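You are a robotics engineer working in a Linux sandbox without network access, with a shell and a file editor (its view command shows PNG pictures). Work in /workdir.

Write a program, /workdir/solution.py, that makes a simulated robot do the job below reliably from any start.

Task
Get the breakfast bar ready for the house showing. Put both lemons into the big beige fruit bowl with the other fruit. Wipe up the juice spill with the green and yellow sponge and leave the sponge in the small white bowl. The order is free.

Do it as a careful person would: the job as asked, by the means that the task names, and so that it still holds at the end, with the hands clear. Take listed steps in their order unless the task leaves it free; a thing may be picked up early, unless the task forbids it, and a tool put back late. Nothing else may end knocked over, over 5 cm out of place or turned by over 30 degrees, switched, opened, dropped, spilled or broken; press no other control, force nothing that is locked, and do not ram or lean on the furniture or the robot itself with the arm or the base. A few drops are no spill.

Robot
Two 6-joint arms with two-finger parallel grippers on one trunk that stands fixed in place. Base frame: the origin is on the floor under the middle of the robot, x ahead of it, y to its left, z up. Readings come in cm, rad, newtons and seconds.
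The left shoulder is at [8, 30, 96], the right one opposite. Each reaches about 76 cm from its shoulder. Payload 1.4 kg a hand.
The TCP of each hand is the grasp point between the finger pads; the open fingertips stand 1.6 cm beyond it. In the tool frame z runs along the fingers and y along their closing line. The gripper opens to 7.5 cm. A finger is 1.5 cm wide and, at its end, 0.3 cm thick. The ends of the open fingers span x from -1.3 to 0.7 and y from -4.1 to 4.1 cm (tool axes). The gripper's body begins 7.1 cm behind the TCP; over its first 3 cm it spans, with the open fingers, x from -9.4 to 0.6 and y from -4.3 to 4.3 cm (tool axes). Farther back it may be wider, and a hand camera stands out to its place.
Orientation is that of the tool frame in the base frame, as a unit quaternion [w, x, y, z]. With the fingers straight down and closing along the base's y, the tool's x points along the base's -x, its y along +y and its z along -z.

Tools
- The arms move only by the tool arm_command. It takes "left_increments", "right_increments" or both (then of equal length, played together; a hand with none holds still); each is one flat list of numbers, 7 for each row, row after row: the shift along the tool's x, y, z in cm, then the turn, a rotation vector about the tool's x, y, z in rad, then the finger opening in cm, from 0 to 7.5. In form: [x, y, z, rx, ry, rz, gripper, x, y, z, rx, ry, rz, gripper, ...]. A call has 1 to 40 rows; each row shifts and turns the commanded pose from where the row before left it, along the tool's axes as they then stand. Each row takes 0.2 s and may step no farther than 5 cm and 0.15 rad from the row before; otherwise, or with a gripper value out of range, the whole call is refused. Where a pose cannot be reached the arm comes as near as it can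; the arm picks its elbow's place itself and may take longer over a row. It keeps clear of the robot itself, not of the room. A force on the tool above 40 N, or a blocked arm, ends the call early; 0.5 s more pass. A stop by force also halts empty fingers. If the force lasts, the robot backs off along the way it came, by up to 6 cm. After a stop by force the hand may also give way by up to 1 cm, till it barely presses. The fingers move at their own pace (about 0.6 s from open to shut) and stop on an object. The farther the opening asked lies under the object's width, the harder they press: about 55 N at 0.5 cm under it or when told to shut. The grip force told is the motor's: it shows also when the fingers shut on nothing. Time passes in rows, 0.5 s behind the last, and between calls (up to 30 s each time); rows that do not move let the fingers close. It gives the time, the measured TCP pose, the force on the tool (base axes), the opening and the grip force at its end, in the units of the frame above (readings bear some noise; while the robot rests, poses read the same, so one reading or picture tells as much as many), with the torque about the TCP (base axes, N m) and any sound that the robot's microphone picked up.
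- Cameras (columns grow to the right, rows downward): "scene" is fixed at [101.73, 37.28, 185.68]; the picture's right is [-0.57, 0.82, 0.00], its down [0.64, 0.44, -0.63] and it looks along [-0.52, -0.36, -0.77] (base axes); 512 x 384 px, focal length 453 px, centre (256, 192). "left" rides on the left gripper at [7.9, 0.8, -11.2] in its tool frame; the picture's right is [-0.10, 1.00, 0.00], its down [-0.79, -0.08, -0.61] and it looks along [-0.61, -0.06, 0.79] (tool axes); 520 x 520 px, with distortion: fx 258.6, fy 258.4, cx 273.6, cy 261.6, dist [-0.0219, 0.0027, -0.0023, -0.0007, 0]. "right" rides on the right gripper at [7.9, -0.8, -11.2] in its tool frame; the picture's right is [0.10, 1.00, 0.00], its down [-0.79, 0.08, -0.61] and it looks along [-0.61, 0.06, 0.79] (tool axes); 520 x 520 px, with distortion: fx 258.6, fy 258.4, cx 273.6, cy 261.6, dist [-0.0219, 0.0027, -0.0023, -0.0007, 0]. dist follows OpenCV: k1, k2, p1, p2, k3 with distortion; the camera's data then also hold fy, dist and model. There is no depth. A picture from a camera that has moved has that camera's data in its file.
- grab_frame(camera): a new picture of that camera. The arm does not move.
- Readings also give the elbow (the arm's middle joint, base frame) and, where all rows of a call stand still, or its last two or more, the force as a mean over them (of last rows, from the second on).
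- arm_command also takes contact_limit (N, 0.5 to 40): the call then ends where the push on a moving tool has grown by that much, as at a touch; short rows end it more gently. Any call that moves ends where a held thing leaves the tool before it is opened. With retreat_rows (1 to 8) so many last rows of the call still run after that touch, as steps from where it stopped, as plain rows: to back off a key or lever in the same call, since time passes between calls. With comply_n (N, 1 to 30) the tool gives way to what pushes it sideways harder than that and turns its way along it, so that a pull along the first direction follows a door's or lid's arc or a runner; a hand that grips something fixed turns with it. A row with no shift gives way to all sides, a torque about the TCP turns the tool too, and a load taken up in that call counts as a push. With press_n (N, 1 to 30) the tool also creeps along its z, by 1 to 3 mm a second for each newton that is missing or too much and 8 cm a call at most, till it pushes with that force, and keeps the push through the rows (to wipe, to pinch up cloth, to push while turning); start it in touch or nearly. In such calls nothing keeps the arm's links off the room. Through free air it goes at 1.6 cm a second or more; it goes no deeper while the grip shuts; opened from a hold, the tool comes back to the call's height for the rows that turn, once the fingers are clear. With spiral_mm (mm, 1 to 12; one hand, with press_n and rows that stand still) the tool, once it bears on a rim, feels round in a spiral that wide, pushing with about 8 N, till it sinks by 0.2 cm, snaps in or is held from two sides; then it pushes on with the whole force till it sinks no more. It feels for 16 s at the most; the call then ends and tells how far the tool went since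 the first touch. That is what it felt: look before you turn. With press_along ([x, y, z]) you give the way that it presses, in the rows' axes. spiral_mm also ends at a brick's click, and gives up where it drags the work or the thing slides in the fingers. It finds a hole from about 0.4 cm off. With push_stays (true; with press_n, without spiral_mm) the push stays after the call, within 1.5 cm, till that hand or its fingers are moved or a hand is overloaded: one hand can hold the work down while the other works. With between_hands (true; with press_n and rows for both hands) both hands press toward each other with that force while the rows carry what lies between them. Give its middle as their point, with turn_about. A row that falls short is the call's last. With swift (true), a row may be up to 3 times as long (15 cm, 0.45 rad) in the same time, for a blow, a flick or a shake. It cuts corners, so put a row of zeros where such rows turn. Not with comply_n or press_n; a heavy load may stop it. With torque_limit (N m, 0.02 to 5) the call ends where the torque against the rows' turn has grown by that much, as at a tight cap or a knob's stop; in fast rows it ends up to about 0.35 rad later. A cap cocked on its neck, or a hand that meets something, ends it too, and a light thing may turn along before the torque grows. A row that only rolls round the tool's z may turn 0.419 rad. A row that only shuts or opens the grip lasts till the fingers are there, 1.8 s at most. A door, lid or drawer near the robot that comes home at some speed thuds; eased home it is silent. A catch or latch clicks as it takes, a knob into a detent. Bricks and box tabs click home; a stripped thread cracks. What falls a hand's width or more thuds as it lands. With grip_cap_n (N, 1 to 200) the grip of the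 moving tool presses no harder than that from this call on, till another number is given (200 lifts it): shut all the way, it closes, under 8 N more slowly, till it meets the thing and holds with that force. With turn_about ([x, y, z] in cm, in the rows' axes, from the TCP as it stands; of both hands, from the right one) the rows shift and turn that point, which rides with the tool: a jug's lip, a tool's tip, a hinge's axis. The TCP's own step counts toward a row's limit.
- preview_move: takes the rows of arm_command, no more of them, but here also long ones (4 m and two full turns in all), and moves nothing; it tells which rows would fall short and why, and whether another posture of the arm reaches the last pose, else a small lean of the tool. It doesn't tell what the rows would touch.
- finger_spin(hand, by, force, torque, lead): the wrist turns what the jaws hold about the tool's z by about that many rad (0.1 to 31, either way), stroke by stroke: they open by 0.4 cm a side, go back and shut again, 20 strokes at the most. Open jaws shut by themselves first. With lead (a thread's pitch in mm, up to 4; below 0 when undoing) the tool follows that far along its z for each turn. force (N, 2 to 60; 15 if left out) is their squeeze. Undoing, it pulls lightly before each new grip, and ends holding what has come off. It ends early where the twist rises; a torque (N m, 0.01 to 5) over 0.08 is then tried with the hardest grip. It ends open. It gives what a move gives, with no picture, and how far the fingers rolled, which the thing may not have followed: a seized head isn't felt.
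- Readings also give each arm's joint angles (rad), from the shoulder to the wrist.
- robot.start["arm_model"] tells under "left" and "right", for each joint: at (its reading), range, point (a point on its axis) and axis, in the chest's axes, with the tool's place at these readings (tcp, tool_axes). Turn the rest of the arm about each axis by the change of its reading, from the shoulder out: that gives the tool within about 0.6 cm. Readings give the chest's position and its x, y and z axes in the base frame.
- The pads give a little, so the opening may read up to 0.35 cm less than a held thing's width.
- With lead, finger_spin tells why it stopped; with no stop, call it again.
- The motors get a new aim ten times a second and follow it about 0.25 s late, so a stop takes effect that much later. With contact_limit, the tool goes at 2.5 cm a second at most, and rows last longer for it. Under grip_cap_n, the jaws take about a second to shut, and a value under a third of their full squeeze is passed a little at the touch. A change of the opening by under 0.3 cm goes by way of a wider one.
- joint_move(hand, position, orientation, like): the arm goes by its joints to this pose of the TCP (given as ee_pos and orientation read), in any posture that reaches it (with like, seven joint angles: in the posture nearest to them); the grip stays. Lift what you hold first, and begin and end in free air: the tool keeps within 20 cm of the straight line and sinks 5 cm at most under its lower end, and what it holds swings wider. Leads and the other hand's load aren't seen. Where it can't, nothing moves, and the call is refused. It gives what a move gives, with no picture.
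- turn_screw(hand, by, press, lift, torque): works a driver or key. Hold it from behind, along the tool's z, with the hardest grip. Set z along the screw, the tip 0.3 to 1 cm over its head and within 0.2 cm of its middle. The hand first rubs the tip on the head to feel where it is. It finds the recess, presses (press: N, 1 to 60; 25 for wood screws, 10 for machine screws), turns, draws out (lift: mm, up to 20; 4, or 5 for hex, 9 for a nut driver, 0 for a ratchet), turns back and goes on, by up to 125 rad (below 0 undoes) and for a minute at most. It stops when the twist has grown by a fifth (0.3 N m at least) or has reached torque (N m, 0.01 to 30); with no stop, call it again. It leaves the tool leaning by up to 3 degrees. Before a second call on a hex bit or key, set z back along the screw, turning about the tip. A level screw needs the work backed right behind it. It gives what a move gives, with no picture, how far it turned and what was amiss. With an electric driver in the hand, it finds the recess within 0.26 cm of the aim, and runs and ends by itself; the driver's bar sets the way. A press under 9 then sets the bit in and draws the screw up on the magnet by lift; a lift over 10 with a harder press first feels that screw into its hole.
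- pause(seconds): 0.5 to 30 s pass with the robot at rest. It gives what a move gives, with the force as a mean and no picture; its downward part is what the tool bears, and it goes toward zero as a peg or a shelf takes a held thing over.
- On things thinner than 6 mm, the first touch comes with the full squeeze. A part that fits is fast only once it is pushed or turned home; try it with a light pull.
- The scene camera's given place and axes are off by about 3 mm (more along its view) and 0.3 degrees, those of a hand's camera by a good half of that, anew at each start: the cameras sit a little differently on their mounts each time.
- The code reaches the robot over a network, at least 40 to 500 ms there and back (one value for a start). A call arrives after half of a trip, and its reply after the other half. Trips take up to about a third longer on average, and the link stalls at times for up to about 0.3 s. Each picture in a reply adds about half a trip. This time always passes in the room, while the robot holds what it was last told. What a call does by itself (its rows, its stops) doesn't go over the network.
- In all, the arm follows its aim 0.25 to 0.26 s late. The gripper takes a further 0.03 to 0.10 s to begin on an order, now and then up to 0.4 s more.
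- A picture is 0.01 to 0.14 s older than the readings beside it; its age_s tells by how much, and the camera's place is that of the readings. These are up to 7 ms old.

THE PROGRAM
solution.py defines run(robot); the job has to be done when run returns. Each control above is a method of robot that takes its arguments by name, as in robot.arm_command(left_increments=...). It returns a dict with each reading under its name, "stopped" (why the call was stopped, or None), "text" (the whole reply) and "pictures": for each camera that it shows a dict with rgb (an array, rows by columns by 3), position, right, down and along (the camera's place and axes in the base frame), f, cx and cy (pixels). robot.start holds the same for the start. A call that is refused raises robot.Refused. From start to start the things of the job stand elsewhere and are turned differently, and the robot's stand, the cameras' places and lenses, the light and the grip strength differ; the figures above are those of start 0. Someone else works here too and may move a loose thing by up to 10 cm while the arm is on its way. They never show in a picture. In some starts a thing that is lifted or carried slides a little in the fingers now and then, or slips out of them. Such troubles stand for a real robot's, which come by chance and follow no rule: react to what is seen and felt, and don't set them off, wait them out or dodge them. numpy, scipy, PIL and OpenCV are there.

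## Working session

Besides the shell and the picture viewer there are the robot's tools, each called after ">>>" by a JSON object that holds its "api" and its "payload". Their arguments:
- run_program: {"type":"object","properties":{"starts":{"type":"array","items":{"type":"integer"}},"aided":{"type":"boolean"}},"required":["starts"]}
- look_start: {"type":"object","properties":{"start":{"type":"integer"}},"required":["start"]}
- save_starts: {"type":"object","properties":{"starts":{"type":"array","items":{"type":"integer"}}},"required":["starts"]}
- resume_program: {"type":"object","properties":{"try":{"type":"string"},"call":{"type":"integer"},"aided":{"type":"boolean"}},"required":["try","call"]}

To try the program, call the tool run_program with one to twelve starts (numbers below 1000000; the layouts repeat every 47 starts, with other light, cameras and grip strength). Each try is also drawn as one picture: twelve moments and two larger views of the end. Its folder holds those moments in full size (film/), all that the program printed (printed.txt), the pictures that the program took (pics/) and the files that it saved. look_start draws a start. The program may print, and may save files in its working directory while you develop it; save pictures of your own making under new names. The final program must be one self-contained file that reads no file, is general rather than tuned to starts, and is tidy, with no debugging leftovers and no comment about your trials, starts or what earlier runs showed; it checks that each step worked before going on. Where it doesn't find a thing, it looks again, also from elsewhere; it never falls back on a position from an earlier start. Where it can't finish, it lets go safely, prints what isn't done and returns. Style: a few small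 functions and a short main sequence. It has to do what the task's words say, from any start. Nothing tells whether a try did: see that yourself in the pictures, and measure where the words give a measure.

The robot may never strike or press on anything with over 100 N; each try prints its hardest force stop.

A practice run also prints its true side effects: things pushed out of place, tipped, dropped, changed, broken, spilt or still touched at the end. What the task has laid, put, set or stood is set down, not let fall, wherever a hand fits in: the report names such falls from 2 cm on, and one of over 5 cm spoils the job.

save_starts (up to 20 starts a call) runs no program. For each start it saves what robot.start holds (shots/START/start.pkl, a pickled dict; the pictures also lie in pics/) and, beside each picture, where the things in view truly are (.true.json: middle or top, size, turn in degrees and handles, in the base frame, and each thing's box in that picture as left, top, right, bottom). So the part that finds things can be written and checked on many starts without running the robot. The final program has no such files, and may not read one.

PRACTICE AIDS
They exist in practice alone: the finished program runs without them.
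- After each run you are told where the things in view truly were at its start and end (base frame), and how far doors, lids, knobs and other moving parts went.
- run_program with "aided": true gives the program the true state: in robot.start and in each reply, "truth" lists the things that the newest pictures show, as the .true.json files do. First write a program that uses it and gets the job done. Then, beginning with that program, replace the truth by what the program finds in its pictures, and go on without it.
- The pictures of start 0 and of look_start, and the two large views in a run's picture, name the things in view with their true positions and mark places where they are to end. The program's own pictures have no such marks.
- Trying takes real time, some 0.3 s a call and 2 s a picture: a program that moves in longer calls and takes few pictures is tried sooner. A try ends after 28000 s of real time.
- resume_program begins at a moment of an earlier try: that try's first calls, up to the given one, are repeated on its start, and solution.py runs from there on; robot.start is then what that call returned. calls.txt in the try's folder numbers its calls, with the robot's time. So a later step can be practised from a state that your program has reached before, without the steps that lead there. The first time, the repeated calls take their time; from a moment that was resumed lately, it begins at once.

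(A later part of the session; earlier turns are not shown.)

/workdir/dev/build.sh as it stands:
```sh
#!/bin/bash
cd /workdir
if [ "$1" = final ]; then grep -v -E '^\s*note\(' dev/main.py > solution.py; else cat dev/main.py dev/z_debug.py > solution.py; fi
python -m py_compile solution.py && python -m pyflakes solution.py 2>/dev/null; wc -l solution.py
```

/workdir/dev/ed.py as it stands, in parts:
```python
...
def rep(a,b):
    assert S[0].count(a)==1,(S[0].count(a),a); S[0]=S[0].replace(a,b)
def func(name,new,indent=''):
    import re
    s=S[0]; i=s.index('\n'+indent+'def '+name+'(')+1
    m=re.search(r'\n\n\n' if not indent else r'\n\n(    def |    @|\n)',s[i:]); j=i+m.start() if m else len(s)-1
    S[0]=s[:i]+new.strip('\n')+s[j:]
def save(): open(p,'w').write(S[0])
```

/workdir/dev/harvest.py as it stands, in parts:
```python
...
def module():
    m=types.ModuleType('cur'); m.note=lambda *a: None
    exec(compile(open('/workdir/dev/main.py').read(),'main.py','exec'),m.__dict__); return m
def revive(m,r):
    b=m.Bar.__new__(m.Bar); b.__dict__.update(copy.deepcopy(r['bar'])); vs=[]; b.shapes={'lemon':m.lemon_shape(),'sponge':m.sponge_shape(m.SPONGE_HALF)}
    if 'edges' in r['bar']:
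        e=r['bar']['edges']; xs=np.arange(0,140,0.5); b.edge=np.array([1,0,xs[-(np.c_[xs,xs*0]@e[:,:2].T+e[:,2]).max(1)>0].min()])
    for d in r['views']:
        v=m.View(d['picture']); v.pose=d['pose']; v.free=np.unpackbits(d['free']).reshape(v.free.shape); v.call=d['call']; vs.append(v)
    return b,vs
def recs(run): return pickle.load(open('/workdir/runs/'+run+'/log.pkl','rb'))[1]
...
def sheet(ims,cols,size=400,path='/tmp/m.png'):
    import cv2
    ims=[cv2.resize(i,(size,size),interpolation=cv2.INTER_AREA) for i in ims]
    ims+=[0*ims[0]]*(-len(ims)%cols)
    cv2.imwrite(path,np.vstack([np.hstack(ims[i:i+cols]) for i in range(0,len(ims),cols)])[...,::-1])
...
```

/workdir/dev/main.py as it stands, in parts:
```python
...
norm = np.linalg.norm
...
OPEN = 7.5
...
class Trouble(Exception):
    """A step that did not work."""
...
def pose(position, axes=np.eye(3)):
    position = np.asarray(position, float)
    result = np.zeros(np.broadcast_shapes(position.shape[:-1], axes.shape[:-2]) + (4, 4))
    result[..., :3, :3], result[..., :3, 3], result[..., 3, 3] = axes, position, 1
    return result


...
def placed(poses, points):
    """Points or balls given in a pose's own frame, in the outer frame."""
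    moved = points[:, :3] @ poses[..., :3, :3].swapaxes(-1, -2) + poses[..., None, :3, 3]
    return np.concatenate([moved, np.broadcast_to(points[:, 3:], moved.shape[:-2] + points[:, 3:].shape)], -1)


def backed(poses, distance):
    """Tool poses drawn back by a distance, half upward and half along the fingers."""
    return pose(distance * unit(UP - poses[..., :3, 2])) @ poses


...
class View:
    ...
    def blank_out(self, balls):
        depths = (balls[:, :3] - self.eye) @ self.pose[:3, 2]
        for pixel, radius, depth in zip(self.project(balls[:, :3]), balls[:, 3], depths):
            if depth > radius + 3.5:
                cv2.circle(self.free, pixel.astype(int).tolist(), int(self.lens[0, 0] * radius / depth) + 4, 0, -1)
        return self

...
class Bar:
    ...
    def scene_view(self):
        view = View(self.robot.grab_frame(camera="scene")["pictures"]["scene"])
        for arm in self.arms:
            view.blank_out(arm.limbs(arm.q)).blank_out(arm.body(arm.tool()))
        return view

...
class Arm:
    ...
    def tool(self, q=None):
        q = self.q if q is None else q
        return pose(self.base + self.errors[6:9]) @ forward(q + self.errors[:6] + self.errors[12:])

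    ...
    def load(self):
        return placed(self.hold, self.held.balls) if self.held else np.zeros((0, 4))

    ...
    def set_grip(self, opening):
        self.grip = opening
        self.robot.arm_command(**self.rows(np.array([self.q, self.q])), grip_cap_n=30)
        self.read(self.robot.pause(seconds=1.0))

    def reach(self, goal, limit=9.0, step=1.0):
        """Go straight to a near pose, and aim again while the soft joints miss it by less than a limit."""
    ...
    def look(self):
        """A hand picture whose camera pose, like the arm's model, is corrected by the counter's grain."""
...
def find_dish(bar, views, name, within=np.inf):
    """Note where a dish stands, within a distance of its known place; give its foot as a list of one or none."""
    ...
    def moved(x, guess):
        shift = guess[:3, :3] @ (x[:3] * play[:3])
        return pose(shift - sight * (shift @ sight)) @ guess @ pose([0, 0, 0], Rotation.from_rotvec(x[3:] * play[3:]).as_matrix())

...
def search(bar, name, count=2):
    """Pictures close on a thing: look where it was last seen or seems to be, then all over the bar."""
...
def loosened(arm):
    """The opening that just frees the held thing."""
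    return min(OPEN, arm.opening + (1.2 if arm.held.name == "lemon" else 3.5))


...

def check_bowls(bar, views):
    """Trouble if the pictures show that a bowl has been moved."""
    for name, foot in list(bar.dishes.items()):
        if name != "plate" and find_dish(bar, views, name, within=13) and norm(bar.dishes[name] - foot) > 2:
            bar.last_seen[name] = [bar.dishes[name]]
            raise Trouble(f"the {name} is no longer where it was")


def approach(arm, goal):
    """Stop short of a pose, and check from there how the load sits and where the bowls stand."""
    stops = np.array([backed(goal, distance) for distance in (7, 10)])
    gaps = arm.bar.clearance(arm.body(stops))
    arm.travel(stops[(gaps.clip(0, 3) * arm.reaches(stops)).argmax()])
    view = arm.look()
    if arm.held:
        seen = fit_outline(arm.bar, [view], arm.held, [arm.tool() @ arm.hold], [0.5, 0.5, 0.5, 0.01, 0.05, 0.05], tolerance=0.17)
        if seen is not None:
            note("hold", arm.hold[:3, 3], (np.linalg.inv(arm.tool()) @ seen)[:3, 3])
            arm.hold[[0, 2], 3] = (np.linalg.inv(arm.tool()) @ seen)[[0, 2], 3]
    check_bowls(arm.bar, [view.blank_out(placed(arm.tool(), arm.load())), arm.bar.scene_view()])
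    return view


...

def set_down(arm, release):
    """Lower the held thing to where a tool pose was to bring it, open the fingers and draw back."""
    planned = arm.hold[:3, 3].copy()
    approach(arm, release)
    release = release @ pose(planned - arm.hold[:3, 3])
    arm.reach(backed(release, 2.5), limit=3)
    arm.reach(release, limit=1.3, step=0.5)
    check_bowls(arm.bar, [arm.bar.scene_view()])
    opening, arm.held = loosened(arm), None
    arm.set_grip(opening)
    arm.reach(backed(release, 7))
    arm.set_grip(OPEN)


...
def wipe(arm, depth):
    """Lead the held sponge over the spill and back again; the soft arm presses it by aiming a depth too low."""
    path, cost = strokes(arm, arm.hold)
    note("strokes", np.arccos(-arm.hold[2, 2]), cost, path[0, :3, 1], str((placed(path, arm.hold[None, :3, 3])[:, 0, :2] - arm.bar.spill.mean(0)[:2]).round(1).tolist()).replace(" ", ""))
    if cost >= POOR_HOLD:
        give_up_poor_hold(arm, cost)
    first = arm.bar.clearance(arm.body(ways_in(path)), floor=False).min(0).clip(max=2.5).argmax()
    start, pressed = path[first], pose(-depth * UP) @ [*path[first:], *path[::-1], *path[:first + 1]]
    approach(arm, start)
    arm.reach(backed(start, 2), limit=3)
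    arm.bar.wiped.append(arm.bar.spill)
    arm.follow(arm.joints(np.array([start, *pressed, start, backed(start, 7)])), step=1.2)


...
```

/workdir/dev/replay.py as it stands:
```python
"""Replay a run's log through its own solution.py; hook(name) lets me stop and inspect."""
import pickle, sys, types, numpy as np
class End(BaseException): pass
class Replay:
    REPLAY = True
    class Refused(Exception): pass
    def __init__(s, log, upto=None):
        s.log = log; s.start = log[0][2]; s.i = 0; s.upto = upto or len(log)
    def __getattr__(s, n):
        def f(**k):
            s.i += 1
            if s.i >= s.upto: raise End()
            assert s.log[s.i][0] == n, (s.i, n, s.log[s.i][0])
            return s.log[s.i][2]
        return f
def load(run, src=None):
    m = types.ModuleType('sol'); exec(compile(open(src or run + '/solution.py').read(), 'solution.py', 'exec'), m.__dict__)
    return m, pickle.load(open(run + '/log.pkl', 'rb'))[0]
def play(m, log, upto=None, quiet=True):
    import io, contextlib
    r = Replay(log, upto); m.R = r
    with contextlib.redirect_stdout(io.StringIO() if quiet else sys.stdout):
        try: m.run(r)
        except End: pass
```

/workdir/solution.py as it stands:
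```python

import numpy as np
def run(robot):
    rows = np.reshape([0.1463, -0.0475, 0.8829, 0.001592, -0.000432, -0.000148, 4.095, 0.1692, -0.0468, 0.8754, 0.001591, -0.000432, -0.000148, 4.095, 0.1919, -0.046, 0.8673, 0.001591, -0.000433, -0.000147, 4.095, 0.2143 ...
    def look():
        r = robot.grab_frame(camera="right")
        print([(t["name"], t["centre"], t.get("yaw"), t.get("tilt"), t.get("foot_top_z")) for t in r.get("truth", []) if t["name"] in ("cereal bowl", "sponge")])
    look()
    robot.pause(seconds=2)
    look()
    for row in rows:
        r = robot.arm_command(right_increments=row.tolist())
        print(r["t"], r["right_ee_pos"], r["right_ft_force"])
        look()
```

```bash
cd /workdir; dev/build.sh; cat dev/z_debug.py; grep -n "dish" runs/036_start1613/printed.txt | tail -22; python - <<'EOF'
import glob,re,numpy as np
rows={}
for f in sorted(glob.glob('/workdir/runs/03[2-6]_*/printed.txt')):
    last={}
    for l in open(f):
        m=re.search(r'dish (small bowl|fruit bowl) \[([^\]]*)\] ([\d.\-]+) (\d+)',l)
        if m:
            p=np.array(m[2].replace(',',' ').split(),float); s=float(m[3]); n=int(m[4])
            d=np.linalg.norm(p-last[m[1]]) if m[1] in last else 0
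            if n>2 and s>0.68: last[m[1]]=p
            rows.setdefault((m[1],n),[]).append((s,d,f.split('/')[-2]))
for k,v in sorted(rows.items()):
    s=np.array([x[0] for x in v]); d=np.array([x[1] for x in v])
    print(k,len(v),np.percentile(s,[0,1,5,25,50]).round(2),'far:',[(round(a,2),round(b,1),c) for a,b,c in v if b>2.1][:12])
EOF
```

```text
1228 solution.py


# ================= debug
import pickle, time, traceback, copy
np.set_printoptions(precision=2, suppress=True, linewidth=200)
def note(*a):
    print('   ', *[np.round(x, 2) if isinstance(x, (float, np.floating, np.ndarray)) else x for x in a])
G = {}
class Rec:
    def __init__(s, robot):
        s.r = robot; s.start = robot.start; s.Refused = robot.Refused; s.log = [('start', {}, dict(robot.start))]
    def __getattr__(s, n):
        def f(**k):
            r = getattr(s.r, n)(**k); s.log.append((n, k, dict(r))); i = len(s.log) - 1
            if n == 'arm_command':
                h = 'left' if 'left_increments' in k else 'right'
                print(f"#{i} {h[0]} n={len(k[h+'_increments'])//7} t={r['t']} {r[h+'_ee_pos']} F{r[h+'_ft_force']} o={r[h+'_opening']} g={r[h+'_grasp_force']}", r['stopped'] or '',
                      *[l for l in r['text'].split('\n') if not l.startswith(('left_', 'right_', 't:', 'chest', 'left joints', 'right joints', 'truth', 'stopped'))])
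            elif n == 'pause':
                print(f"#{i} pause t={r['t']}", *[f"o={r[h+'_opening']} g={r[h+'_grasp_force']}" for h in ('left','right')], *[l for l in r['text'].split('\n') if 'sound' in l or 'heard' in l])
            else:
                print(f'#{i}', n, k if n == 'grab_frame' else r['text'][:80])
            return r
        return f
_follow = Arm.follow
def follow(self, path, *a, **k):
    _follow(self, path, *a, **k)
    note('q', self.q, 'true', self.tool()[:3, 3], 'lag', (self.tool() - self.tool(path[-1]))[:3, 3])
Arm.follow = follow
_look = Arm.look
def look(self):
    before = self.tool(); v = _look(self)
    note('jump', (self.tool() - before)[:3, 3], np.degrees(self.errors[:6]).round(1), self.errors[6:12].round(1), np.degrees(self.errors[12:]))
    return v
Arm.look = look
_bi = Bar.__init__
def bi(s, r): _bi(s, r); G['bar'] = s
Bar.__init__ = bi
_vi = View.__init__
def vi(s, p): _vi(s, p); s.call = len(G['r'].log) - 1; s.picture = p
View.__init__ = vi
REC = []
def _wrap(name, k):
    f0 = globals()[name]
    def f(*a, **kw):
        b = G['bar']; log = G['r'].log
        s = dict(dishes=dict(b.dishes), edge=b.edge, fruit=b.fruit.copy(), spill=b.spill.copy(), held=b.arm.held and b.arm.held.name, tool=b.arm.tool(), loose=copy.deepcopy(b.loose), truth=log[-1][2].get('truth'), call=len(log) - 1)
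        vs = [dict(picture=v.picture, pose=v.pose.copy(), free=np.packbits(v.free), call=v.call) for v in a[k]]
        r = f0(*a, **kw)
        REC.append(dict(fn=name, views=vs, args=[getattr(x, 'name', None if getattr(x, 'size', 0) > 3000 else x) for x in a[k + 1:]], result=copy.deepcopy(r), bar=s, fruit=b.fruit.copy()))
        return r
    globals()[name] = f
for _n, _i in (('find_dish', 1), ('fit_outline', 1), ('find_lemons', 1), ('find_sponge', 1), ('wet_points', 1), ('find_fruit', 1)): _wrap(_n, _i)
_run = run
def run(robot):
    r = G['r'] = Rec(robot)
    try: _run(r)
    except Exception: print(traceback.format_exc())
    finally:
        if not getattr(robot, 'REPLAY', None) is True: pickle.dump((r.log, REC), open('log.pkl', 'wb'))
        print('\n' * 3 + ' ' * 2500)
278:    dish fruit bowl [57.2  1.2 92.5] 1.01 1
279:    dish small bowl [ 54.6 -41.2  92.5] 1.17 1
302:    dish fruit bowl [57.   1.4 92.5] 0.85 3
352:    dish small bowl [ 54.8 -41.2  92.5] 1.31 3
380:    dish fruit bowl [57.2  1.2 92.5] 0.99 2
381:    dish small bowl [ 54.6 -41.2  92.5] 1.17 2
410:    dish fruit bowl [57.2  1.2 92.5] 1.03 2
411:    dish small bowl [ 54.8 -41.2  92.5] 1.13 2
459:    dish small bowl [ 54.8 -41.2  92.5] 1.18 3
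471:    dish fruit bowl [57.2  1.2 92.5] 1.1 2
472:    dish small bowl [ 54.6 -41.2  92.5] 1.13 2
482:    dish fruit bowl [57.2  1.2 92.5] 1.1 1
483:    dish small bowl [ 53.6 -34.8  92.5] 0.52 1
510:    dish small bowl [ 53.2 -29.6  92.5] 1.02 3
528:    dish small bowl [ 53.2 -29.6  92.5] 1.31 3
557:    dish fruit bowl [57.2  1.2 92.5] 1.12 2
558:    dish small bowl [ 53.4 -29.6  92.5] 1.21 2
591:    dish fruit bowl [57.2  1.2 92.5] 1.13 2
592:    dish small bowl [ 53.2 -29.6  92.5] 1.09 2
606:    dish fruit bowl [57.2  1.2 92.5] 1.13 1
607:    dish small bowl [ 53.4 -29.8  92.5] 0.96 1
630:    dish small bowl [ 53.2 -29.6  92.5] 1.22 3
('fruit bowl', 1) 243 [0.64 0.72 0.77 0.9  0.98] far: []
('fruit bowl', 2) 508 [0.57 0.71 0.8  0.91 0.99] far: []
('fruit bowl', 3) 181 [0.71 0.72 0.78 0.83 0.87] far: []
('small bowl', 1) 183 [0.01 0.15 0.27 0.93 1.16] far: [(0.13, np.float64(12.8), '032_start521238'), (0.23, np.float64(4.6), '032_start59244'), (0.38, np.float64(3.7), '033_start188772'), (0.43, np.float64(4.6), '033_start462907'), (0.17, np.float64(10.3), '034_start231733'), (0.18, np.float64(5.2), '034_start387470'), (0.29, np.float64(13.0), '034_start429464'), (0.33, np.float64(8.4), '034_start486783'), (0.16, np.float64(13.4), '034_start667970'), (0.4, np.float64(11.6), '035_start117514'), (0.27, np.float64(3.0), '035_start1332'), (0.24, np.float64(11.2), '035_start508780')]
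('small bowl', 2) 448 [0.46 0.79 0.89 1.05 1.15] far: [(1.0, np.float64(8.8), '032_start1505'), (0.46, np.float64(6.8), '033_start462907'), (0.49, np.float64(7.3), '035_start287012')]
('small bowl', 3) 205 [1.02 1.05 1.11 1.16 1.2 ] far: [(1.32, np.float64(8.8), '032_start1505'), (1.02, np.float64(11.7), '036_start1613')]
('small bowl', 7) 60 [0.71 0.72 0.76 0.81 0.88] far: []
```

```bash
cd /workdir; python - <<'EOF'
import glob,re,numpy as np
v=[];w=[]
for f in sorted(glob.glob('/workdir/runs/0[23][0-9]_*/printed.txt')):
    step=''
    for l in open(f):
        if '=====' in l: step=l.split()[-1]
        m=re.search(r'dish (small bowl|fruit bowl) \[([^\]]*)\] ([\d.\-]+) (\d+)',l)
        if m and step=='put_away_sponge' and m[1]=='small bowl':
            if m[4]=='1': v.append((float(m[3]),f.split('/')[-2]))
            if m[4]=='2': w.append((float(m[3]),f.split('/')[-2]))
print(len(v),sorted(v)[:10]); print(len(w),sorted(w)[:10])
EOF
python - <<'EOF'
import sys; sys.path.insert(0,'/workdir/dev')
from harvest import *
import glob,cv2
fs=sorted(glob.glob('/workdir/runs/038_start1613/pics/*right.png'))
sheet([cv2.imread(f)[...,::-1] for f in fs[3:11]],4,400)
m=module()
for r in recs('036_start1613'):
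    if r['fn']=='find_dish' and 185<r['bar']['call']<194:
        t=time.time(); b,vs=revive(m,r); t1=time.time(); m.find_dish(b,vs,r['args'][0],within=13); print(r['args'],len(vs),t1-t,time.time()-t1)
EOF
```

```text
132 [(-0.06, '020_start149'), (0.01, '036_start1760'), (0.04, '024_start26'), (0.05, '024_start23'), (0.11, '024_start28'), (0.13, '032_start521238'), (0.16, '034_start667970'), (0.17, '034_start231733'), (0.18, '034_start387470'), (0.21, '022_start205')]
146 [(0.8, '020_start149'), (0.84, '020_start160'), (0.84, '032_start18593'), (0.87, '020_start143'), (0.89, '020_start150'), (0.89, '020_start156'), (0.89, '023_start196'), (0.89, '036_start1760'), (0.91, '020_start149'), (0.92, '024_start26')]
['fruit bowl'] 2 0.29497694969177246 0.042865753173828125
['small bowl'] 2 0.25145721435546875 0.03927206993103027
['fruit bowl'] 1 0.10002994537353516 0.02312922477722168
['small bowl'] 1 0.10206174850463867 0.01206207275390625
```

View /tmp/m.png

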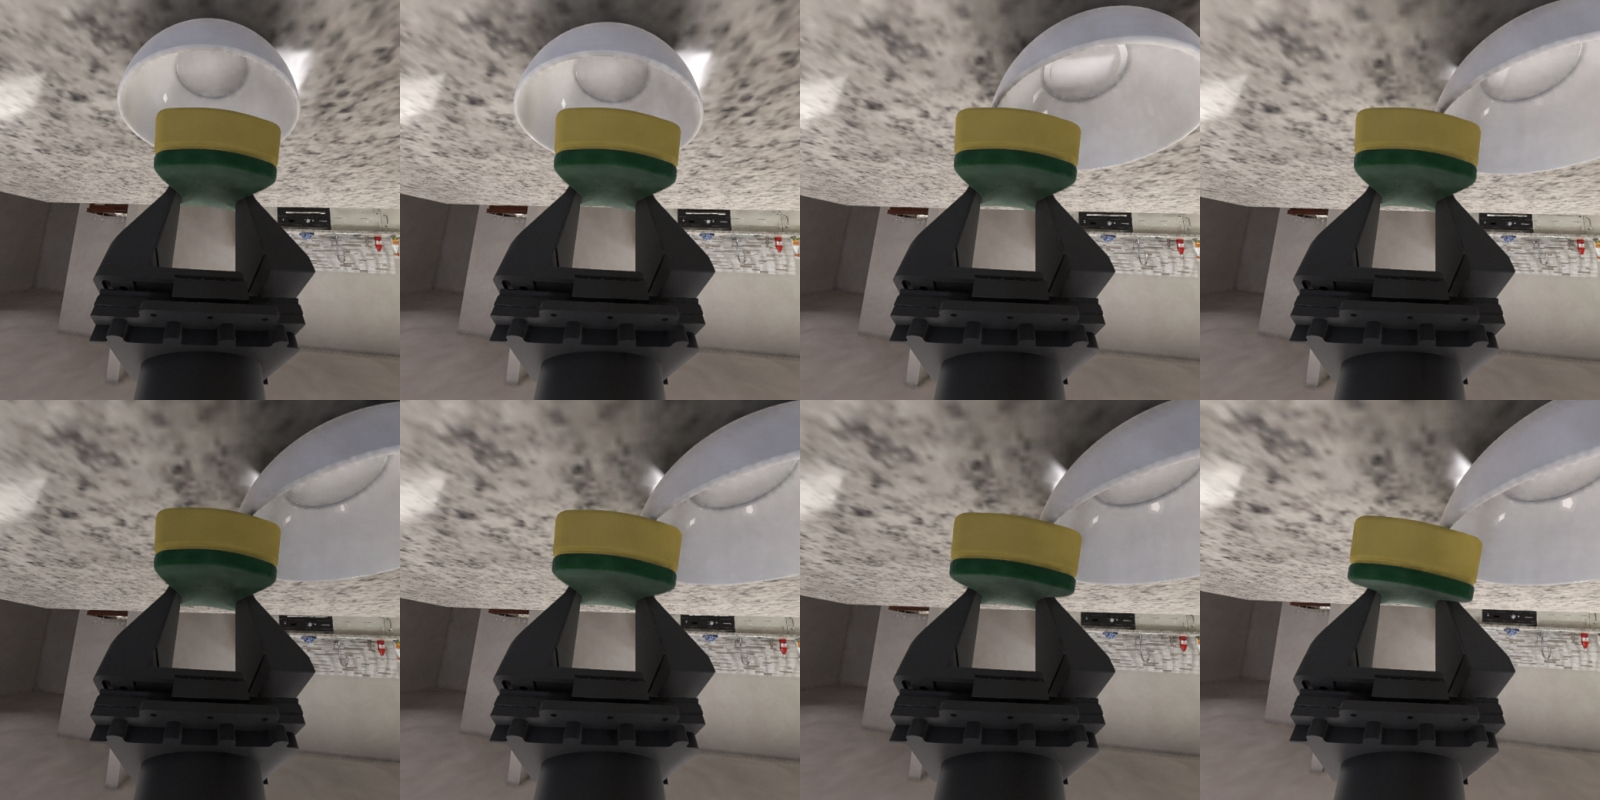

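```bash
cd /workdir/dev; cp main.py old/main_036.py; cat > /tmp/e.py <<'EOF'
from ed import *
func('check_bowls', '''def check_bowls(arm, view):
    """Trouble if a hand's picture and the scene camera show that a bowl has been moved."""
    bar = arm.bar
    views = [view.blank_out(placed(arm.tool(), arm.load())), bar.scene_view()]
    for name, foot in list(bar.dishes.items()):
        if name != "plate" and find_dish(bar, views, name, within=13) and norm(bar.dishes[name] - foot) > 2:
            bar.last_seen[name] = [bar.dishes[name]]
            raise Trouble(f"the {name} is no longer where it was")
''', 0)
rep('''    check_bowls(arm.bar, [view.blank_out(placed(arm.tool(), arm.load())), arm.bar.scene_view()])
''', '''    check_bowls(arm, view)
''')
func('set_down', '''def set_down(arm, release):
    """Lower the held thing in short, watched steps to where a tool pose was to bring it, let go and draw back."""
    planned = arm.hold[:3, 3].copy()
    approach(arm, release)
    release = release @ pose(planned - arm.hold[:3, 3])
    for distance in (7, 5.5, 4, 2.5, 0):
        arm.reach(backed(release, distance), limit=3 if distance else 1.3, step=0.5)
        check_bowls(arm, arm.look())
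    opening, arm.held = loosened(arm), None
    arm.set_grip(opening)
    arm.reach(backed(release, 7))
    arm.set_grip(OPEN)
''', 0)
rep('''    arm.reach(backed(start, 2), limit=3)
''', '''    arm.reach(backed(start, 2), limit=3)
    check_bowls(arm, arm.look())
''')
save()
EOF
cat ed.py; PYTHONPATH=. python /tmp/e.py; diff old/main_036.py main.py; ./build.sh
```

```text
p='/workdir/dev/main.py'; S=[open(p).read()]
def rep(a,b):
    assert S[0].count(a)==1,(S[0].count(a),a); S[0]=S[0].replace(a,b)
def func(name,new,indent=''):
    import re
    s=S[0]; i=s.index('\n'+indent+'def '+name+'(')+1
    m=re.search(r'\n\n\n' if not indent else r'\n\n(    def |    @|\n)',s[i:]); j=i+m.start() if m else len(s)-1
    S[0]=s[:i]+new.strip('\n')+s[j:]
def save(): open(p,'w').write(S[0])
1228 solution.pyTraceback (most recent call last):
  File "/tmp/e.py", line 2, in <module>
    func('check_bowls', '''def check_bowls(arm, view):
    ~~~~^^^^^^^^^^^^^^^^^^^^^^^^^^^^^^^^^^^^^^^^^^^^^^
        """Trouble if a hand's picture and the scene camera show that a bowl has been moved."""
        ^^^^^^^^^^^^^^^^^^^^^^^^^^^^^^^^^^^^^^^^^^^^^^^^^^^^^^^^^^^^^^^^^^^^^^^^^^^^^^^^^^^^^^^
    ...<5 lines>...
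                raise Trouble(f"the {name} is no longer where it was")
                ^^^^^^^^^^^^^^^^^^^^^^^^^^^^^^^^^^^^^^^^^^^^^^^^^^^^^^
    ''', 0)
    ^^^^^^^
  File "/workdir/dev/ed.py", line 6, in func
    s=S[0]; i=s.index('\n'+indent+'def '+name+'(')+1
                      ~~~~^~~~~~~
TypeError: can only concatenate str (not "int") to str
```

```bash
cd /workdir/dev; sed -i "s/''', 0)/''')/" /tmp/e.py; PYTHONPATH=. python /tmp/e.py; diff old/main_036.py main.py; ./build.sh
```

```text
952,953c952,955
< def check_bowls(bar, views):
<     """Trouble if the pictures show that a bowl has been moved."""
---
> def check_bowls(arm, view):
>     """Trouble if a hand's picture and the scene camera show that a bowl has been moved."""
>     bar = arm.bar
>     views = [view.blank_out(placed(arm.tool(), arm.load())), bar.scene_view()]
971c973
<     check_bowls(arm.bar, [view.blank_out(placed(arm.tool(), arm.load())), arm.bar.scene_view()])
---
>     check_bowls(arm, view)
1026c1028
<     """Lower the held thing to where a tool pose was to bring it, open the fingers and draw back."""
---
>     """Lower the held thing in short, watched steps to where a tool pose was to bring it, let go and draw back."""
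1030,1032c1032,1034
<     arm.reach(backed(release, 2.5), limit=3)
<     arm.reach(release, limit=1.3, step=0.5)
<     check_bowls(arm.bar, [arm.bar.scene_view()])
---
>     for distance in (7, 5.5, 4, 2.5, 0):
>         arm.reach(backed(release, distance), limit=3 if distance else 1.3, step=0.5)
>         check_bowls(arm, arm.look())
1058a1061
>     check_bowls(arm, arm.look())
1231 solution.py
```

>>> {"api": "run_program", "payload": {"starts": [1613,1505,21,25,68,2021,2072,2123,2175,2226,2279,2332]}}

```text
start 1613: the program ran to its end; ended at 476 s after 255 calls; force stops 0; side effects: none; picture: runs/039_start1613/film.png
truly, at the start (base frame, cm): lemon middle [45.2, 33.7, 96.2], turned 63.0 degrees; fruit bowl middle [57.0, 1.0, 100.5], turned 90.0 degrees; lemon middle [54.5, 31.8, 95.8], turned 140.0 degrees; sponge middle [40.8, -24.9, 94.1]; cereal bowl middle [54.3, -41.3, 95.9], turned -69.0 degrees; side plate middle [51.0, 31.0, 93.5], turned 90.0 degrees; orange middle [52.8, 10.1, 101.6], turned -53.0 degrees
truly, at the end (base frame, cm): lemon middle [46.4, 8.3, 104.3], turned 37.0 degrees; fruit bowl middle [57.0, 1.0, 100.5], turned 90.0 degrees; lemon middle [57.1, 1.1, 102.4], turned 40.0 degrees; sponge middle [54.5, -41.2, 96.6]; cereal bowl middle [54.3, -41.3, 95.9], turned -69.0 degrees; side plate middle [51.0, 31.0, 93.5], turned 90.0 degrees; orange middle [52.9, 10.2, 101.6], turned -52.0 degrees; orange middle [49.1, -5.5, 101.8], turned 22.0 degrees; apple middle [49.4, 3.8, 100.0], turned -152.0 degrees; apple middle [57.9, -6.9, 99.6], turned -100.0 degrees; orange middle [56.0, 5.4, 97.7], turned 90.0 degrees

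start 1505: the program ran to its end; ended at 470 s after 265 calls; force stops 0; side effects: lemon was let fall 2 cm into its place; picture: runs/039_start1505/film.png
truly, at the start (base frame, cm): lemon middle [55.2, 33.7, 96.2], turned 63.0 degrees; fruit bowl middle [67.0, 1.0, 100.5], turned 90.0 degrees; lemon middle [64.5, 31.8, 95.8], turned 140.0 degrees; sponge middle [55.9, -25.3, 94.1]; cereal bowl middle [57.1, -43.1, 95.9], turned 53.0 degrees; side plate middle [61.0, 31.0, 93.5], turned 90.0 degrees; orange middle [59.2, -5.5, 101.8], turned 22.0 degrees
truly, at the end (base frame, cm): lemon middle [56.5, 8.4, 104.2], turned 48.0 degrees; fruit bowl middle [67.0, 1.0, 100.5], turned 90.0 degrees; lemon middle [55.0, -0.2, 103.0], turned 133.0 degrees; sponge middle [57.3, -42.9, 96.5]; cereal bowl middle [57.1, -43.1, 95.9], turned 53.0 degrees; side plate middle [61.0, 31.0, 93.5], turned 90.0 degrees; orange middle [63.0, 10.2, 101.6], turned -50.0 degrees; orange middle [59.2, -5.5, 101.7], turned 21.0 degrees; apple middle [59.4, 3.8, 100.0], turned -152.0 degrees

start 21: the program ran to its end; ended at 436 s after 266 calls; force stops 0; side effects: none; picture: runs/039_start21/film.png
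truly, at the start (base frame, cm): lemon middle [55.2, 43.7, 96.2], turned 63.0 degrees; fruit bowl middle [67.0, 11.0, 100.5], turned 90.0 degrees; lemon middle [64.5, 41.8, 95.8], turned 140.0 degrees; sponge middle [50.8, -14.9, 94.1]; cereal bowl middle [56.7, -38.6, 95.9], turned 60.0 degrees; side plate middle [61.0, 41.0, 93.5], turned 90.0 degrees
truly, at the end (base frame, cm): lemon middle [56.8, 18.6, 104.4], turned 44.0 degrees; fruit bowl middle [67.0, 11.0, 100.5], turned 90.0 degrees; lemon middle [55.0, 9.6, 102.9], turned 131.0 degrees; sponge middle [56.8, -38.6, 96.5]; cereal bowl middle [56.7, -38.6, 95.9], turned 60.0 degrees; side plate middle [61.0, 41.0, 93.5], turned 90.0 degrees; orange middle [63.1, 20.2, 101.6], turned -49.0 degrees; apple middle [59.5, 13.8, 100.0], turned -153.0 degrees; orange middle [66.0, 15.4, 97.7], turned 89.0 degrees; orange middle [59.2, 4.4, 101.8], turned 21.0 degrees

start 25: the program ran to its end; ended at 421 s after 259 calls; force stops 0; side effects: lemon was let fall 2 cm into its place; picture: runs/039_start25/film.png
truly, at the start (base frame, cm): lemon middle [55.2, 33.7, 96.2], turned 63.0 degrees; fruit bowl middle [67.0, 1.0, 100.5], turned 90.0 degrees; lemon middle [64.5, 31.8, 95.8], turned 140.0 degrees; sponge middle [50.1, -24.6, 94.1]; cereal bowl middle [55.6, -40.6, 95.9], turned -87.0 degrees; side plate middle [61.0, 31.0, 93.5], turned 90.0 degrees; orange middle [59.2, -5.5, 101.8], turned 22.0 degrees; orange middle [62.8, 10.1, 101.6], turned -53.0 degrees; apple middle [59.3, 3.7, 100.0], turned -152.0 degrees; orange middle [65.9, 5.4, 97.7], turned 90.0 degrees; orange middle [63.5, -1.5, 97.5], turned 132.0 degrees
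truly, at the end (base frame, cm): lemon middle [56.4, 8.2, 104.4], turned 72.0 degrees; fruit bowl middle [67.0, 1.0, 100.5], turned 90.0 degrees; lemon middle [55.3, -0.4, 103.4], turned 96.0 degrees; sponge middle [55.9, -40.8, 96.6]; cereal bowl middle [55.6, -40.6, 95.9], turned -87.0 degrees; side plate middle [61.0, 31.0, 93.5], turned 90.0 degrees; orange middle [62.9, 10.1, 101.6], turned -52.0 degrees; orange middle [59.2, -5.5, 101.7], turned 22.0 degrees

start 68: the program ran to its end; ended at 459 s after 267 calls; force stops 0; side effects: none; picture: runs/039_start68/film.png
truly, at the start (base frame, cm): lemon middle [55.2, 43.7, 96.2], turned 63.0 degrees; fruit bowl middle [67.0, 11.0, 100.5], turned 90.0 degrees; lemon middle [64.5, 41.8, 95.8], turned 140.0 degrees; sponge middle [50.8, -14.9, 94.1]; cereal bowl middle [56.7, -38.6, 95.9], turned 60.0 degrees; side plate middle [61.0, 41.0, 93.5], turned 90.0 degrees
truly, at the end (base frame, cm): lemon middle [56.7, 18.5, 104.5], turned 43.0 degrees; fruit bowl middle [67.0, 11.0, 100.5], turned 90.0 degrees; lemon middle [55.1, 9.7, 103.2], turned 110.0 degrees; sponge middle [56.7, -38.5, 96.5]; cereal bowl middle [56.7, -38.6, 95.9], turned 60.0 degrees; side plate middle [61.0, 41.0, 93.5], turned 90.0 degrees; orange middle [63.1, 20.2, 101.6], turned -50.0 degrees; apple middle [59.4, 13.8, 100.0], turned -153.0 degrees; orange middle [66.0, 15.4, 97.7], turned 89.0 degrees; orange middle [59.2, 4.5, 101.8], turned 22.0 degrees

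start 2021: the program ran to its end; ended at 447 s after 274 calls; force stops 0; side effects: none; picture: runs/039_start2021/film.png
truly, at the start (base frame, cm): lemon middle [55.2, 33.7, 96.2], turned 63.0 degrees; fruit bowl middle [67.0, 1.0, 100.5], turned 90.0 degrees; lemon middle [64.5, 31.8, 95.8], turned 140.0 degrees; sponge middle [48.1, -26.6, 94.1]; cereal bowl middle [54.6, -41.9, 95.9], turned -106.0 degrees; side plate middle [61.0, 31.0, 93.5], turned 90.0 degrees; orange middle [59.2, -5.5, 101.8], turned 22.0 degrees; orange middle [62.8, 10.1, 101.6], turned -53.0 degrees; apple middle [59.3, 3.7, 100.0], turned -152.0 degrees; orange middle [65.9, 5.4, 97.7], turned 90.0 degrees; orange middle [63.5, -1.5, 97.5], turned 132.0 degrees
truly, at the end (base frame, cm): lemon middle [56.8, 8.6, 103.9], turned 46.0 degrees; fruit bowl middle [67.0, 1.0, 100.5], turned 90.0 degrees; lemon middle [55.0, -0.6, 103.0], turned 127.0 degrees; sponge middle [54.8, -41.8, 96.5]; cereal bowl middle [54.6, -41.9, 95.9], turned -106.0 degrees; side plate middle [61.0, 31.0, 93.5], turned 90.0 degrees; orange middle [63.3, 10.3, 101.6], turned -51.0 degrees; orange middle [59.3, -5.6, 101.7], turned 21.0 degrees

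start 2072: the program ran to its end; ended at 494 s after 259 calls; force stops 0; side effects: none; picture: runs/039_start2072/film.png
truly, at the start (base frame, cm): lemon middle [55.2, 38.7, 96.2], turned 63.0 degrees; fruit bowl middle [67.0, 6.0, 100.5], turned 90.0 degrees; lemon middle [64.5, 36.8, 95.8], turned 140.0 degrees; sponge middle [47.7, -19.1, 94.1]; cereal bowl middle [51.6, -38.4, 95.9], turned -15.0 degrees; side plate middle [61.0, 36.0, 93.5], turned 90.0 degrees; orange middle [59.2, -0.5, 101.8], turned 22.0 degrees
truly, at the end (base frame, cm): lemon middle [56.5, 13.4, 104.2], turned 55.0 degrees; fruit bowl middle [67.0, 6.0, 100.5], turned 90.0 degrees; lemon middle [55.0, 4.6, 102.9], turned 130.0 degrees; sponge middle [51.8, -38.5, 96.5]; cereal bowl middle [51.6, -38.4, 95.9], turned -15.0 degrees; side plate middle [61.0, 36.0, 93.5], turned 90.0 degrees; orange middle [63.1, 15.2, 101.6], turned -50.0 degrees; apple middle [59.5, 8.8, 100.0], turned -153.0 degrees

start 2123: the program ran to its end; ended at 459 s after 259 calls; force stops 0; side effects: none; picture: runs/039_start2123/film.png
truly, at the start (base frame, cm): lemon middle [45.2, 33.7, 96.2], turned 63.0 degrees; fruit bowl middle [57.0, 1.0, 100.5], turned 90.0 degrees; lemon middle [54.5, 31.8, 95.8], turned 140.0 degrees; sponge middle [37.0, -23.9, 94.1]; cereal bowl middle [49.7, -51.8, 95.9], turned -141.0 degrees; side plate middle [51.0, 31.0, 93.5], turned 90.0 degrees
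truly, at the end (base frame, cm): lemon middle [46.6, 8.5, 104.1], turned 19.0 degrees; fruit bowl middle [57.0, 1.0, 100.5], turned 90.0 degrees; lemon middle [45.0, -0.3, 103.1], turned 120.0 degrees; sponge middle [49.8, -51.7, 96.5]; cereal bowl middle [49.7, -51.8, 95.9], turned -141.0 degrees; side plate middle [51.0, 31.0, 93.5], turned 90.0 degrees; orange middle [53.0, 10.2, 101.6], turned -50.0 degrees; orange middle [49.2, -5.5, 101.8], turned 21.0 degrees; apple middle [49.4, 3.8, 100.0], turned -153.0 degrees; orange middle [56.0, 5.4, 97.7], turned 89.0 degrees; apple middle [57.9, -6.9, 99.6], turned -100.0 degrees

start 2175: the program ran to its end; ended at 507 s after 270 calls; force stops 0; side effects: none; picture: runs/039_start2175/film.png
truly, at the start (base frame, cm): lemon middle [45.2, 33.7, 96.2], turned 63.0 degrees; fruit bowl middle [57.0, 1.0, 100.5], turned 90.0 degrees; lemon middle [54.5, 31.8, 95.8], turned 140.0 degrees; sponge middle [41.1, -24.3, 94.1]; cereal bowl middle [58.8, -41.8, 95.9], turned 88.0 degrees; side plate middle [51.0, 31.0, 93.5], turned 90.0 degrees; orange middle [52.8, 10.1, 101.6], turned -53.0 degrees
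truly, at the end (base frame, cm): lemon middle [46.5, 8.4, 104.2], turned 39.0 degrees; fruit bowl middle [57.0, 1.0, 100.5], turned 90.0 degrees; lemon middle [57.2, -0.9, 102.8], turned 45.0 degrees; sponge middle [59.0, -41.9, 96.6]; cereal bowl middle [58.8, -41.8, 95.9], turned 88.0 degrees; side plate middle [51.0, 31.0, 93.5], turned 90.0 degrees; orange middle [52.9, 10.2, 101.6], turned -52.0 degrees; orange middle [49.1, -5.5, 101.7], turned 22.0 degrees; apple middle [49.4, 3.8, 100.0], turned -152.0 degrees; apple middle [57.9, -6.9, 99.6], turned -100.0 degrees; orange middle [55.9, 5.4, 97.7], turned 90.0 degrees; orange middle [53.5, -1.5, 97.5], turned 131.0 degrees

start 2226: the program ran to its end; ended at 493 s after 253 calls; force stops 0; side effects: none; picture: runs/039_start2226/film.png
truly, at the start (base frame, cm): lemon middle [45.2, 43.7, 96.2], turned 63.0 degrees; fruit bowl middle [57.0, 11.0, 100.5], turned 90.0 degrees; lemon middle [54.5, 41.8, 95.8], turned 140.0 degrees; sponge middle [41.0, -15.1, 94.1]; cereal bowl middle [49.1, -39.8, 95.9], turned -154.0 degrees; side plate middle [51.0, 41.0, 93.5], turned 90.0 degrees; orange middle [52.8, 20.1, 101.6], turned -53.0 degrees; apple middle [49.3, 13.7, 100.0], turned -152.0 degrees
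truly, at the end (base frame, cm): lemon middle [46.5, 18.4, 104.2], turned 35.0 degrees; fruit bowl middle [57.0, 11.0, 100.5], turned 90.0 degrees; lemon middle [44.9, 9.5, 103.1], turned 127.0 degrees; sponge middle [49.2, -39.7, 96.5]; cereal bowl middle [49.1, -39.8, 95.9], turned -154.0 degrees; side plate middle [51.0, 41.0, 93.5], turned 90.0 degrees; orange middle [53.0, 20.2, 101.6], turned -51.0 degrees; apple middle [49.4, 13.8, 100.0], turned -153.0 degrees; orange middle [56.0, 15.4, 97.7], turned 89.0 degrees; orange middle [49.2, 4.4, 101.8], turned 21.0 degrees; orange middle [53.5, 8.4, 97.5], turned 132.0 degrees; apple middle [63.0, 16.3, 99.4], turned -50.0 degrees; orange middle [60.8, 9.4, 97.6], turned 167.0 degrees; apple middle [57.9, 3.1, 99.6], turned -100.0 degrees

start 2279: the program ran to its end; ended at 560 s after 266 calls; force stops 0; side effects: none; picture: runs/039_start2279/film.png
truly, at the start (base frame, cm): lemon middle [55.2, 33.7, 96.2], turned 63.0 degrees; fruit bowl middle [67.0, 1.0, 100.5], turned 90.0 degrees; lemon middle [64.5, 31.8, 95.8], turned 140.0 degrees; sponge middle [49.7, -23.5, 94.1]; cereal bowl middle [62.8, -45.9, 95.9], turned 119.0 degrees; side plate middle [61.0, 31.0, 93.5], turned 90.0 degrees; orange middle [59.2, -5.5, 101.8], turned 22.0 degrees; orange middle [62.8, 10.1, 101.6], turned -53.0 degrees; apple middle [59.3, 3.7, 100.0], turned -152.0 degrees; orange middle [65.9, 5.4, 97.7], turned 90.0 degrees; orange middle [63.5, -1.5, 97.5], turned 132.0 degrees
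truly, at the end (base frame, cm): lemon middle [56.6, 8.4, 104.3], turned 58.0 degrees; fruit bowl middle [67.0, 1.0, 100.5], turned 90.0 degrees; lemon middle [55.2, -0.4, 103.3], turned 97.0 degrees; sponge middle [63.0, -46.1, 96.6]; cereal bowl middle [62.8, -45.9, 95.9], turned 119.0 degrees; side plate middle [61.0, 31.0, 93.5], turned 90.0 degrees; orange middle [63.0, 10.1, 101.6], turned -50.0 degrees; orange middle [59.3, -5.6, 101.7], turned 21.0 degrees

start 2332: the program ran to its end; ended at 511 s after 287 calls; force stops 0; side effects: none; picture: runs/039_start2332/film.png
truly, at the start (base frame, cm): lemon middle [45.2, 33.7, 96.2], turned 63.0 degrees; fruit bowl middle [57.0, 1.0, 100.5], turned 90.0 degrees; lemon middle [54.5, 31.8, 95.8], turned 140.0 degrees; sponge middle [37.9, -28.4, 94.1]; cereal bowl middle [56.2, -44.3, 95.9], turned -60.0 degrees; side plate middle [51.0, 31.0, 93.5], turned 90.0 degrees
truly, at the end (base frame, cm): lemon middle [46.6, 8.4, 104.2], turned 43.0 degrees; fruit bowl middle [57.0, 1.0, 100.5], turned 90.0 degrees; lemon middle [44.9, -0.4, 103.0], turned 127.0 degrees; sponge middle [56.3, -44.4, 96.5]; cereal bowl middle [56.2, -44.3, 95.9], turned -60.0 degrees; side plate middle [51.0, 31.0, 93.5], turned 90.0 degrees; orange middle [53.0, 10.2, 101.6], turned -51.0 degrees; orange middle [49.2, -5.5, 101.7], turned 22.0 degrees; apple middle [49.4, 3.8, 100.0], turned -152.0 degrees; orange middle [56.0, 5.4, 97.7], turned 90.0 degrees; apple middle [57.9, -6.9, 99.6], turned -100.0 degrees
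```

```bash
cd /workdir; for d in runs/039_*; do echo $d $(grep -E "Trouble|NOT DONE" $d/printed.txt | tr '\n' ';'); done; echo; for f in $(grep -l "small bowl is no longer" runs/*/printed.txt); do echo $f; grep -E "=====|Trouble" $f | tr '\n' ';' | sed 's/ *===== //g'; echo; done; ls -d runs/*_start{21,25,68,1505,1613}
```

```text
runs/039_start1505
runs/039_start1613
runs/039_start2021
runs/039_start2072
runs/039_start21
runs/039_start2123
runs/039_start2175
runs/039_start2226
runs/039_start2279
runs/039_start2332
runs/039_start25
runs/039_start68

runs/015_start103/printed.txt
get_ready;put_away_lemons;put_away_lemons;Trouble: the lemon slipped out of the fingers;put_away_lemons;free_hands;wipe_up_spill;wipe_up_spill;put_away_sponge;Trouble: the sponge slipped out of the fingers;put_away_sponge;Trouble: the small bowl is no longer where it was;put_away_sponge;Trouble: the small bowl is no longer where it was;put_away_sponge;Trouble: the small bowl is no longer where it was;put_away_sponge;Trouble: the small bowl is no longer where it was;put_away_sponge;Trouble: the small bowl is no longer where it was;put_away_sponge;Trouble: the small bowl is no longer where it was;put_away_sponge;Trouble: the small bowl is no longer where it was;put_away_sponge;put_away_sponge;free_hands;
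runs/017_start61/printed.txt
get_ready;put_away_lemons;put_away_lemons;put_away_lemons;free_hands;wipe_up_spill;wipe_up_spill;put_away_sponge;Trouble: the small bowl is no longer where it was;put_away_sponge;Trouble: the small bowl is no longer where it was;put_away_sponge;put_away_sponge;free_hands;
runs/018_start1983/printed.txt
get_ready;put_away_lemons;put_away_lemons;put_away_lemons;free_hands;wipe_up_spill;Trouble: the small bowl is no longer where it was;wipe_up_spill;wipe_up_spill;Trouble: the small bowl is no longer where it was;wipe_up_spill;put_away_sponge;put_away_sponge;free_hands;
runs/018_start365527/printed.txt
get_ready;put_away_lemons;put_away_lemons;put_away_lemons;free_hands;wipe_up_spill;Trouble: the small bowl is no longer where it was;wipe_up_spill;wipe_up_spill;put_away_sponge;put_away_sponge;free_hands;
runs/020_start141/printed.txt
get_ready;put_away_lemons;Trouble: the lemon is no longer where it was;put_away_lemons;put_away_lemons;put_away_lemons;free_hands;wipe_up_spill;Trouble: the sponge is no longer where it was;wipe_up_spill;Trouble: the fingers missed the sponge;wipe_up_spill;wipe_up_spill;put_away_sponge;Trouble: the small bowl is no longer where it was;put_away_sponge;put_away_sponge;free_hands;
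runs/020_start143/printed.txt
get_ready;put_away_lemons;Trouble: the lemon is no longer where it was;put_away_lemons;put_away_lemons;put_away_lemons;free_hands;wipe_up_spill;Trouble: the sponge is no longer where it was;wipe_up_spill;wipe_up_spill;put_away_sponge;Trouble: the small bowl is no longer where it was;put_away_sponge;put_away_sponge;free_hands;
runs/020_start146/printed.txt
get_ready;put_away_lemons;Trouble: the lemon is no longer where it was;put_away_lemons;put_away_lemons;put_away_lemons;free_hands;wipe_up_spill;Trouble: the sponge is no longer where it was;wipe_up_spill;wipe_up_spill;put_away_sponge;Trouble: the small bowl is no longer where it was;put_away_sponge;put_away_sponge;free_hands;
runs/020_start149/printed.txt
get_ready;put_away_lemons;Trouble: the lemon is no longer where it was;put_away_lemons;put_away_lemons;put_away_lemons;free_hands;wipe_up_spill;Trouble: the sponge is no longer where it was;wipe_up_spill;wipe_up_spill;put_away_sponge;Trouble: the small bowl is no longer where it was;put_away_sponge;put_away_sponge;free_hands;
runs/020_start150/printed.txt
get_ready;put_away_lemons;Trouble: the lemon is no longer where it was;put_away_lemons;put_away_lemons;put_away_lemons;free_hands;wipe_up_spill;Trouble: the sponge is no longer where it was;wipe_up_spill;wipe_up_spill;put_away_sponge;Trouble: the small bowl is no longer where it was;put_away_sponge;put_away_sponge;free_hands;
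runs/020_start153/printed.txt
get_ready;put_away_lemons;Trouble: the lemon is no longer where it was;put_away_lemons;put_away_lemons;put_away_lemons;free_hands;wipe_up_spill;Trouble: the sponge is no longer where it was;wipe_up_spill;wipe_up_spill;put_away_sponge;Trouble: the small bowl is no longer where it was;put_away_sponge;put_away_sponge;free_hands;
runs/020_start156/printed.txt
get_ready;put_away_lemons;Trouble: the lemon is no longer where it was;put_away_lemons;put_away_lemons;put_away_lemons;free_hands;wipe_up_spill;Trouble: the sponge is no longer where it was;wipe_up_spill;wipe_up_spill;put_away_sponge;Trouble: the small bowl is no longer where it was;put_away_sponge;put_away_sponge;free_hands;
runs/020_start160/printed.txt
get_ready;put_away_lemons;Trouble: the lemon is no longer where it was;put_away_lemons;put_away_lemons;put_away_lemons;free_hands;wipe_up_spill;Trouble: the sponge is no longer where it was;wipe_up_spill;wipe_up_spill;put_away_sponge;Trouble: the small bowl is no longer where it was;put_away_sponge;put_away_sponge;free_hands;
runs/024_start21/printed.txt
get_ready;put_away_lemons;put_away_lemons;put_away_lemons;free_hands;wipe_up_spill;Trouble: the small bowl is no longer where it was;wipe_up_spill;wipe_up_spill;put_away_sponge;put_away_sponge;free_hands;
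runs/025_start68/printed.txt
get_ready;put_away_lemons;put_away_lemons;put_away_lemons;free_hands;wipe_up_spill;Trouble: the small bowl is no longer where it was;wipe_up_spill;wipe_up_spill;put_away_sponge;put_away_sponge;free_hands;
runs/032_start1505/printed.txt
get_ready;put_away_lemons;put_away_lemons;put_away_lemons;free_hands;wipe_up_spill;Trouble: the small bowl is no longer where it was;wipe_up_spill;wipe_up_spill;put_away_sponge;put_away_sponge;free_hands;
runs/024_start21
runs/024_start25
runs/025_start25
runs/025_start68
runs/032_start1505
runs/036_start1613
runs/037_start1613
runs/038_start1613
runs/039_start1505
runs/039_start1613
runs/039_start21
runs/039_start25
runs/039_start68
```

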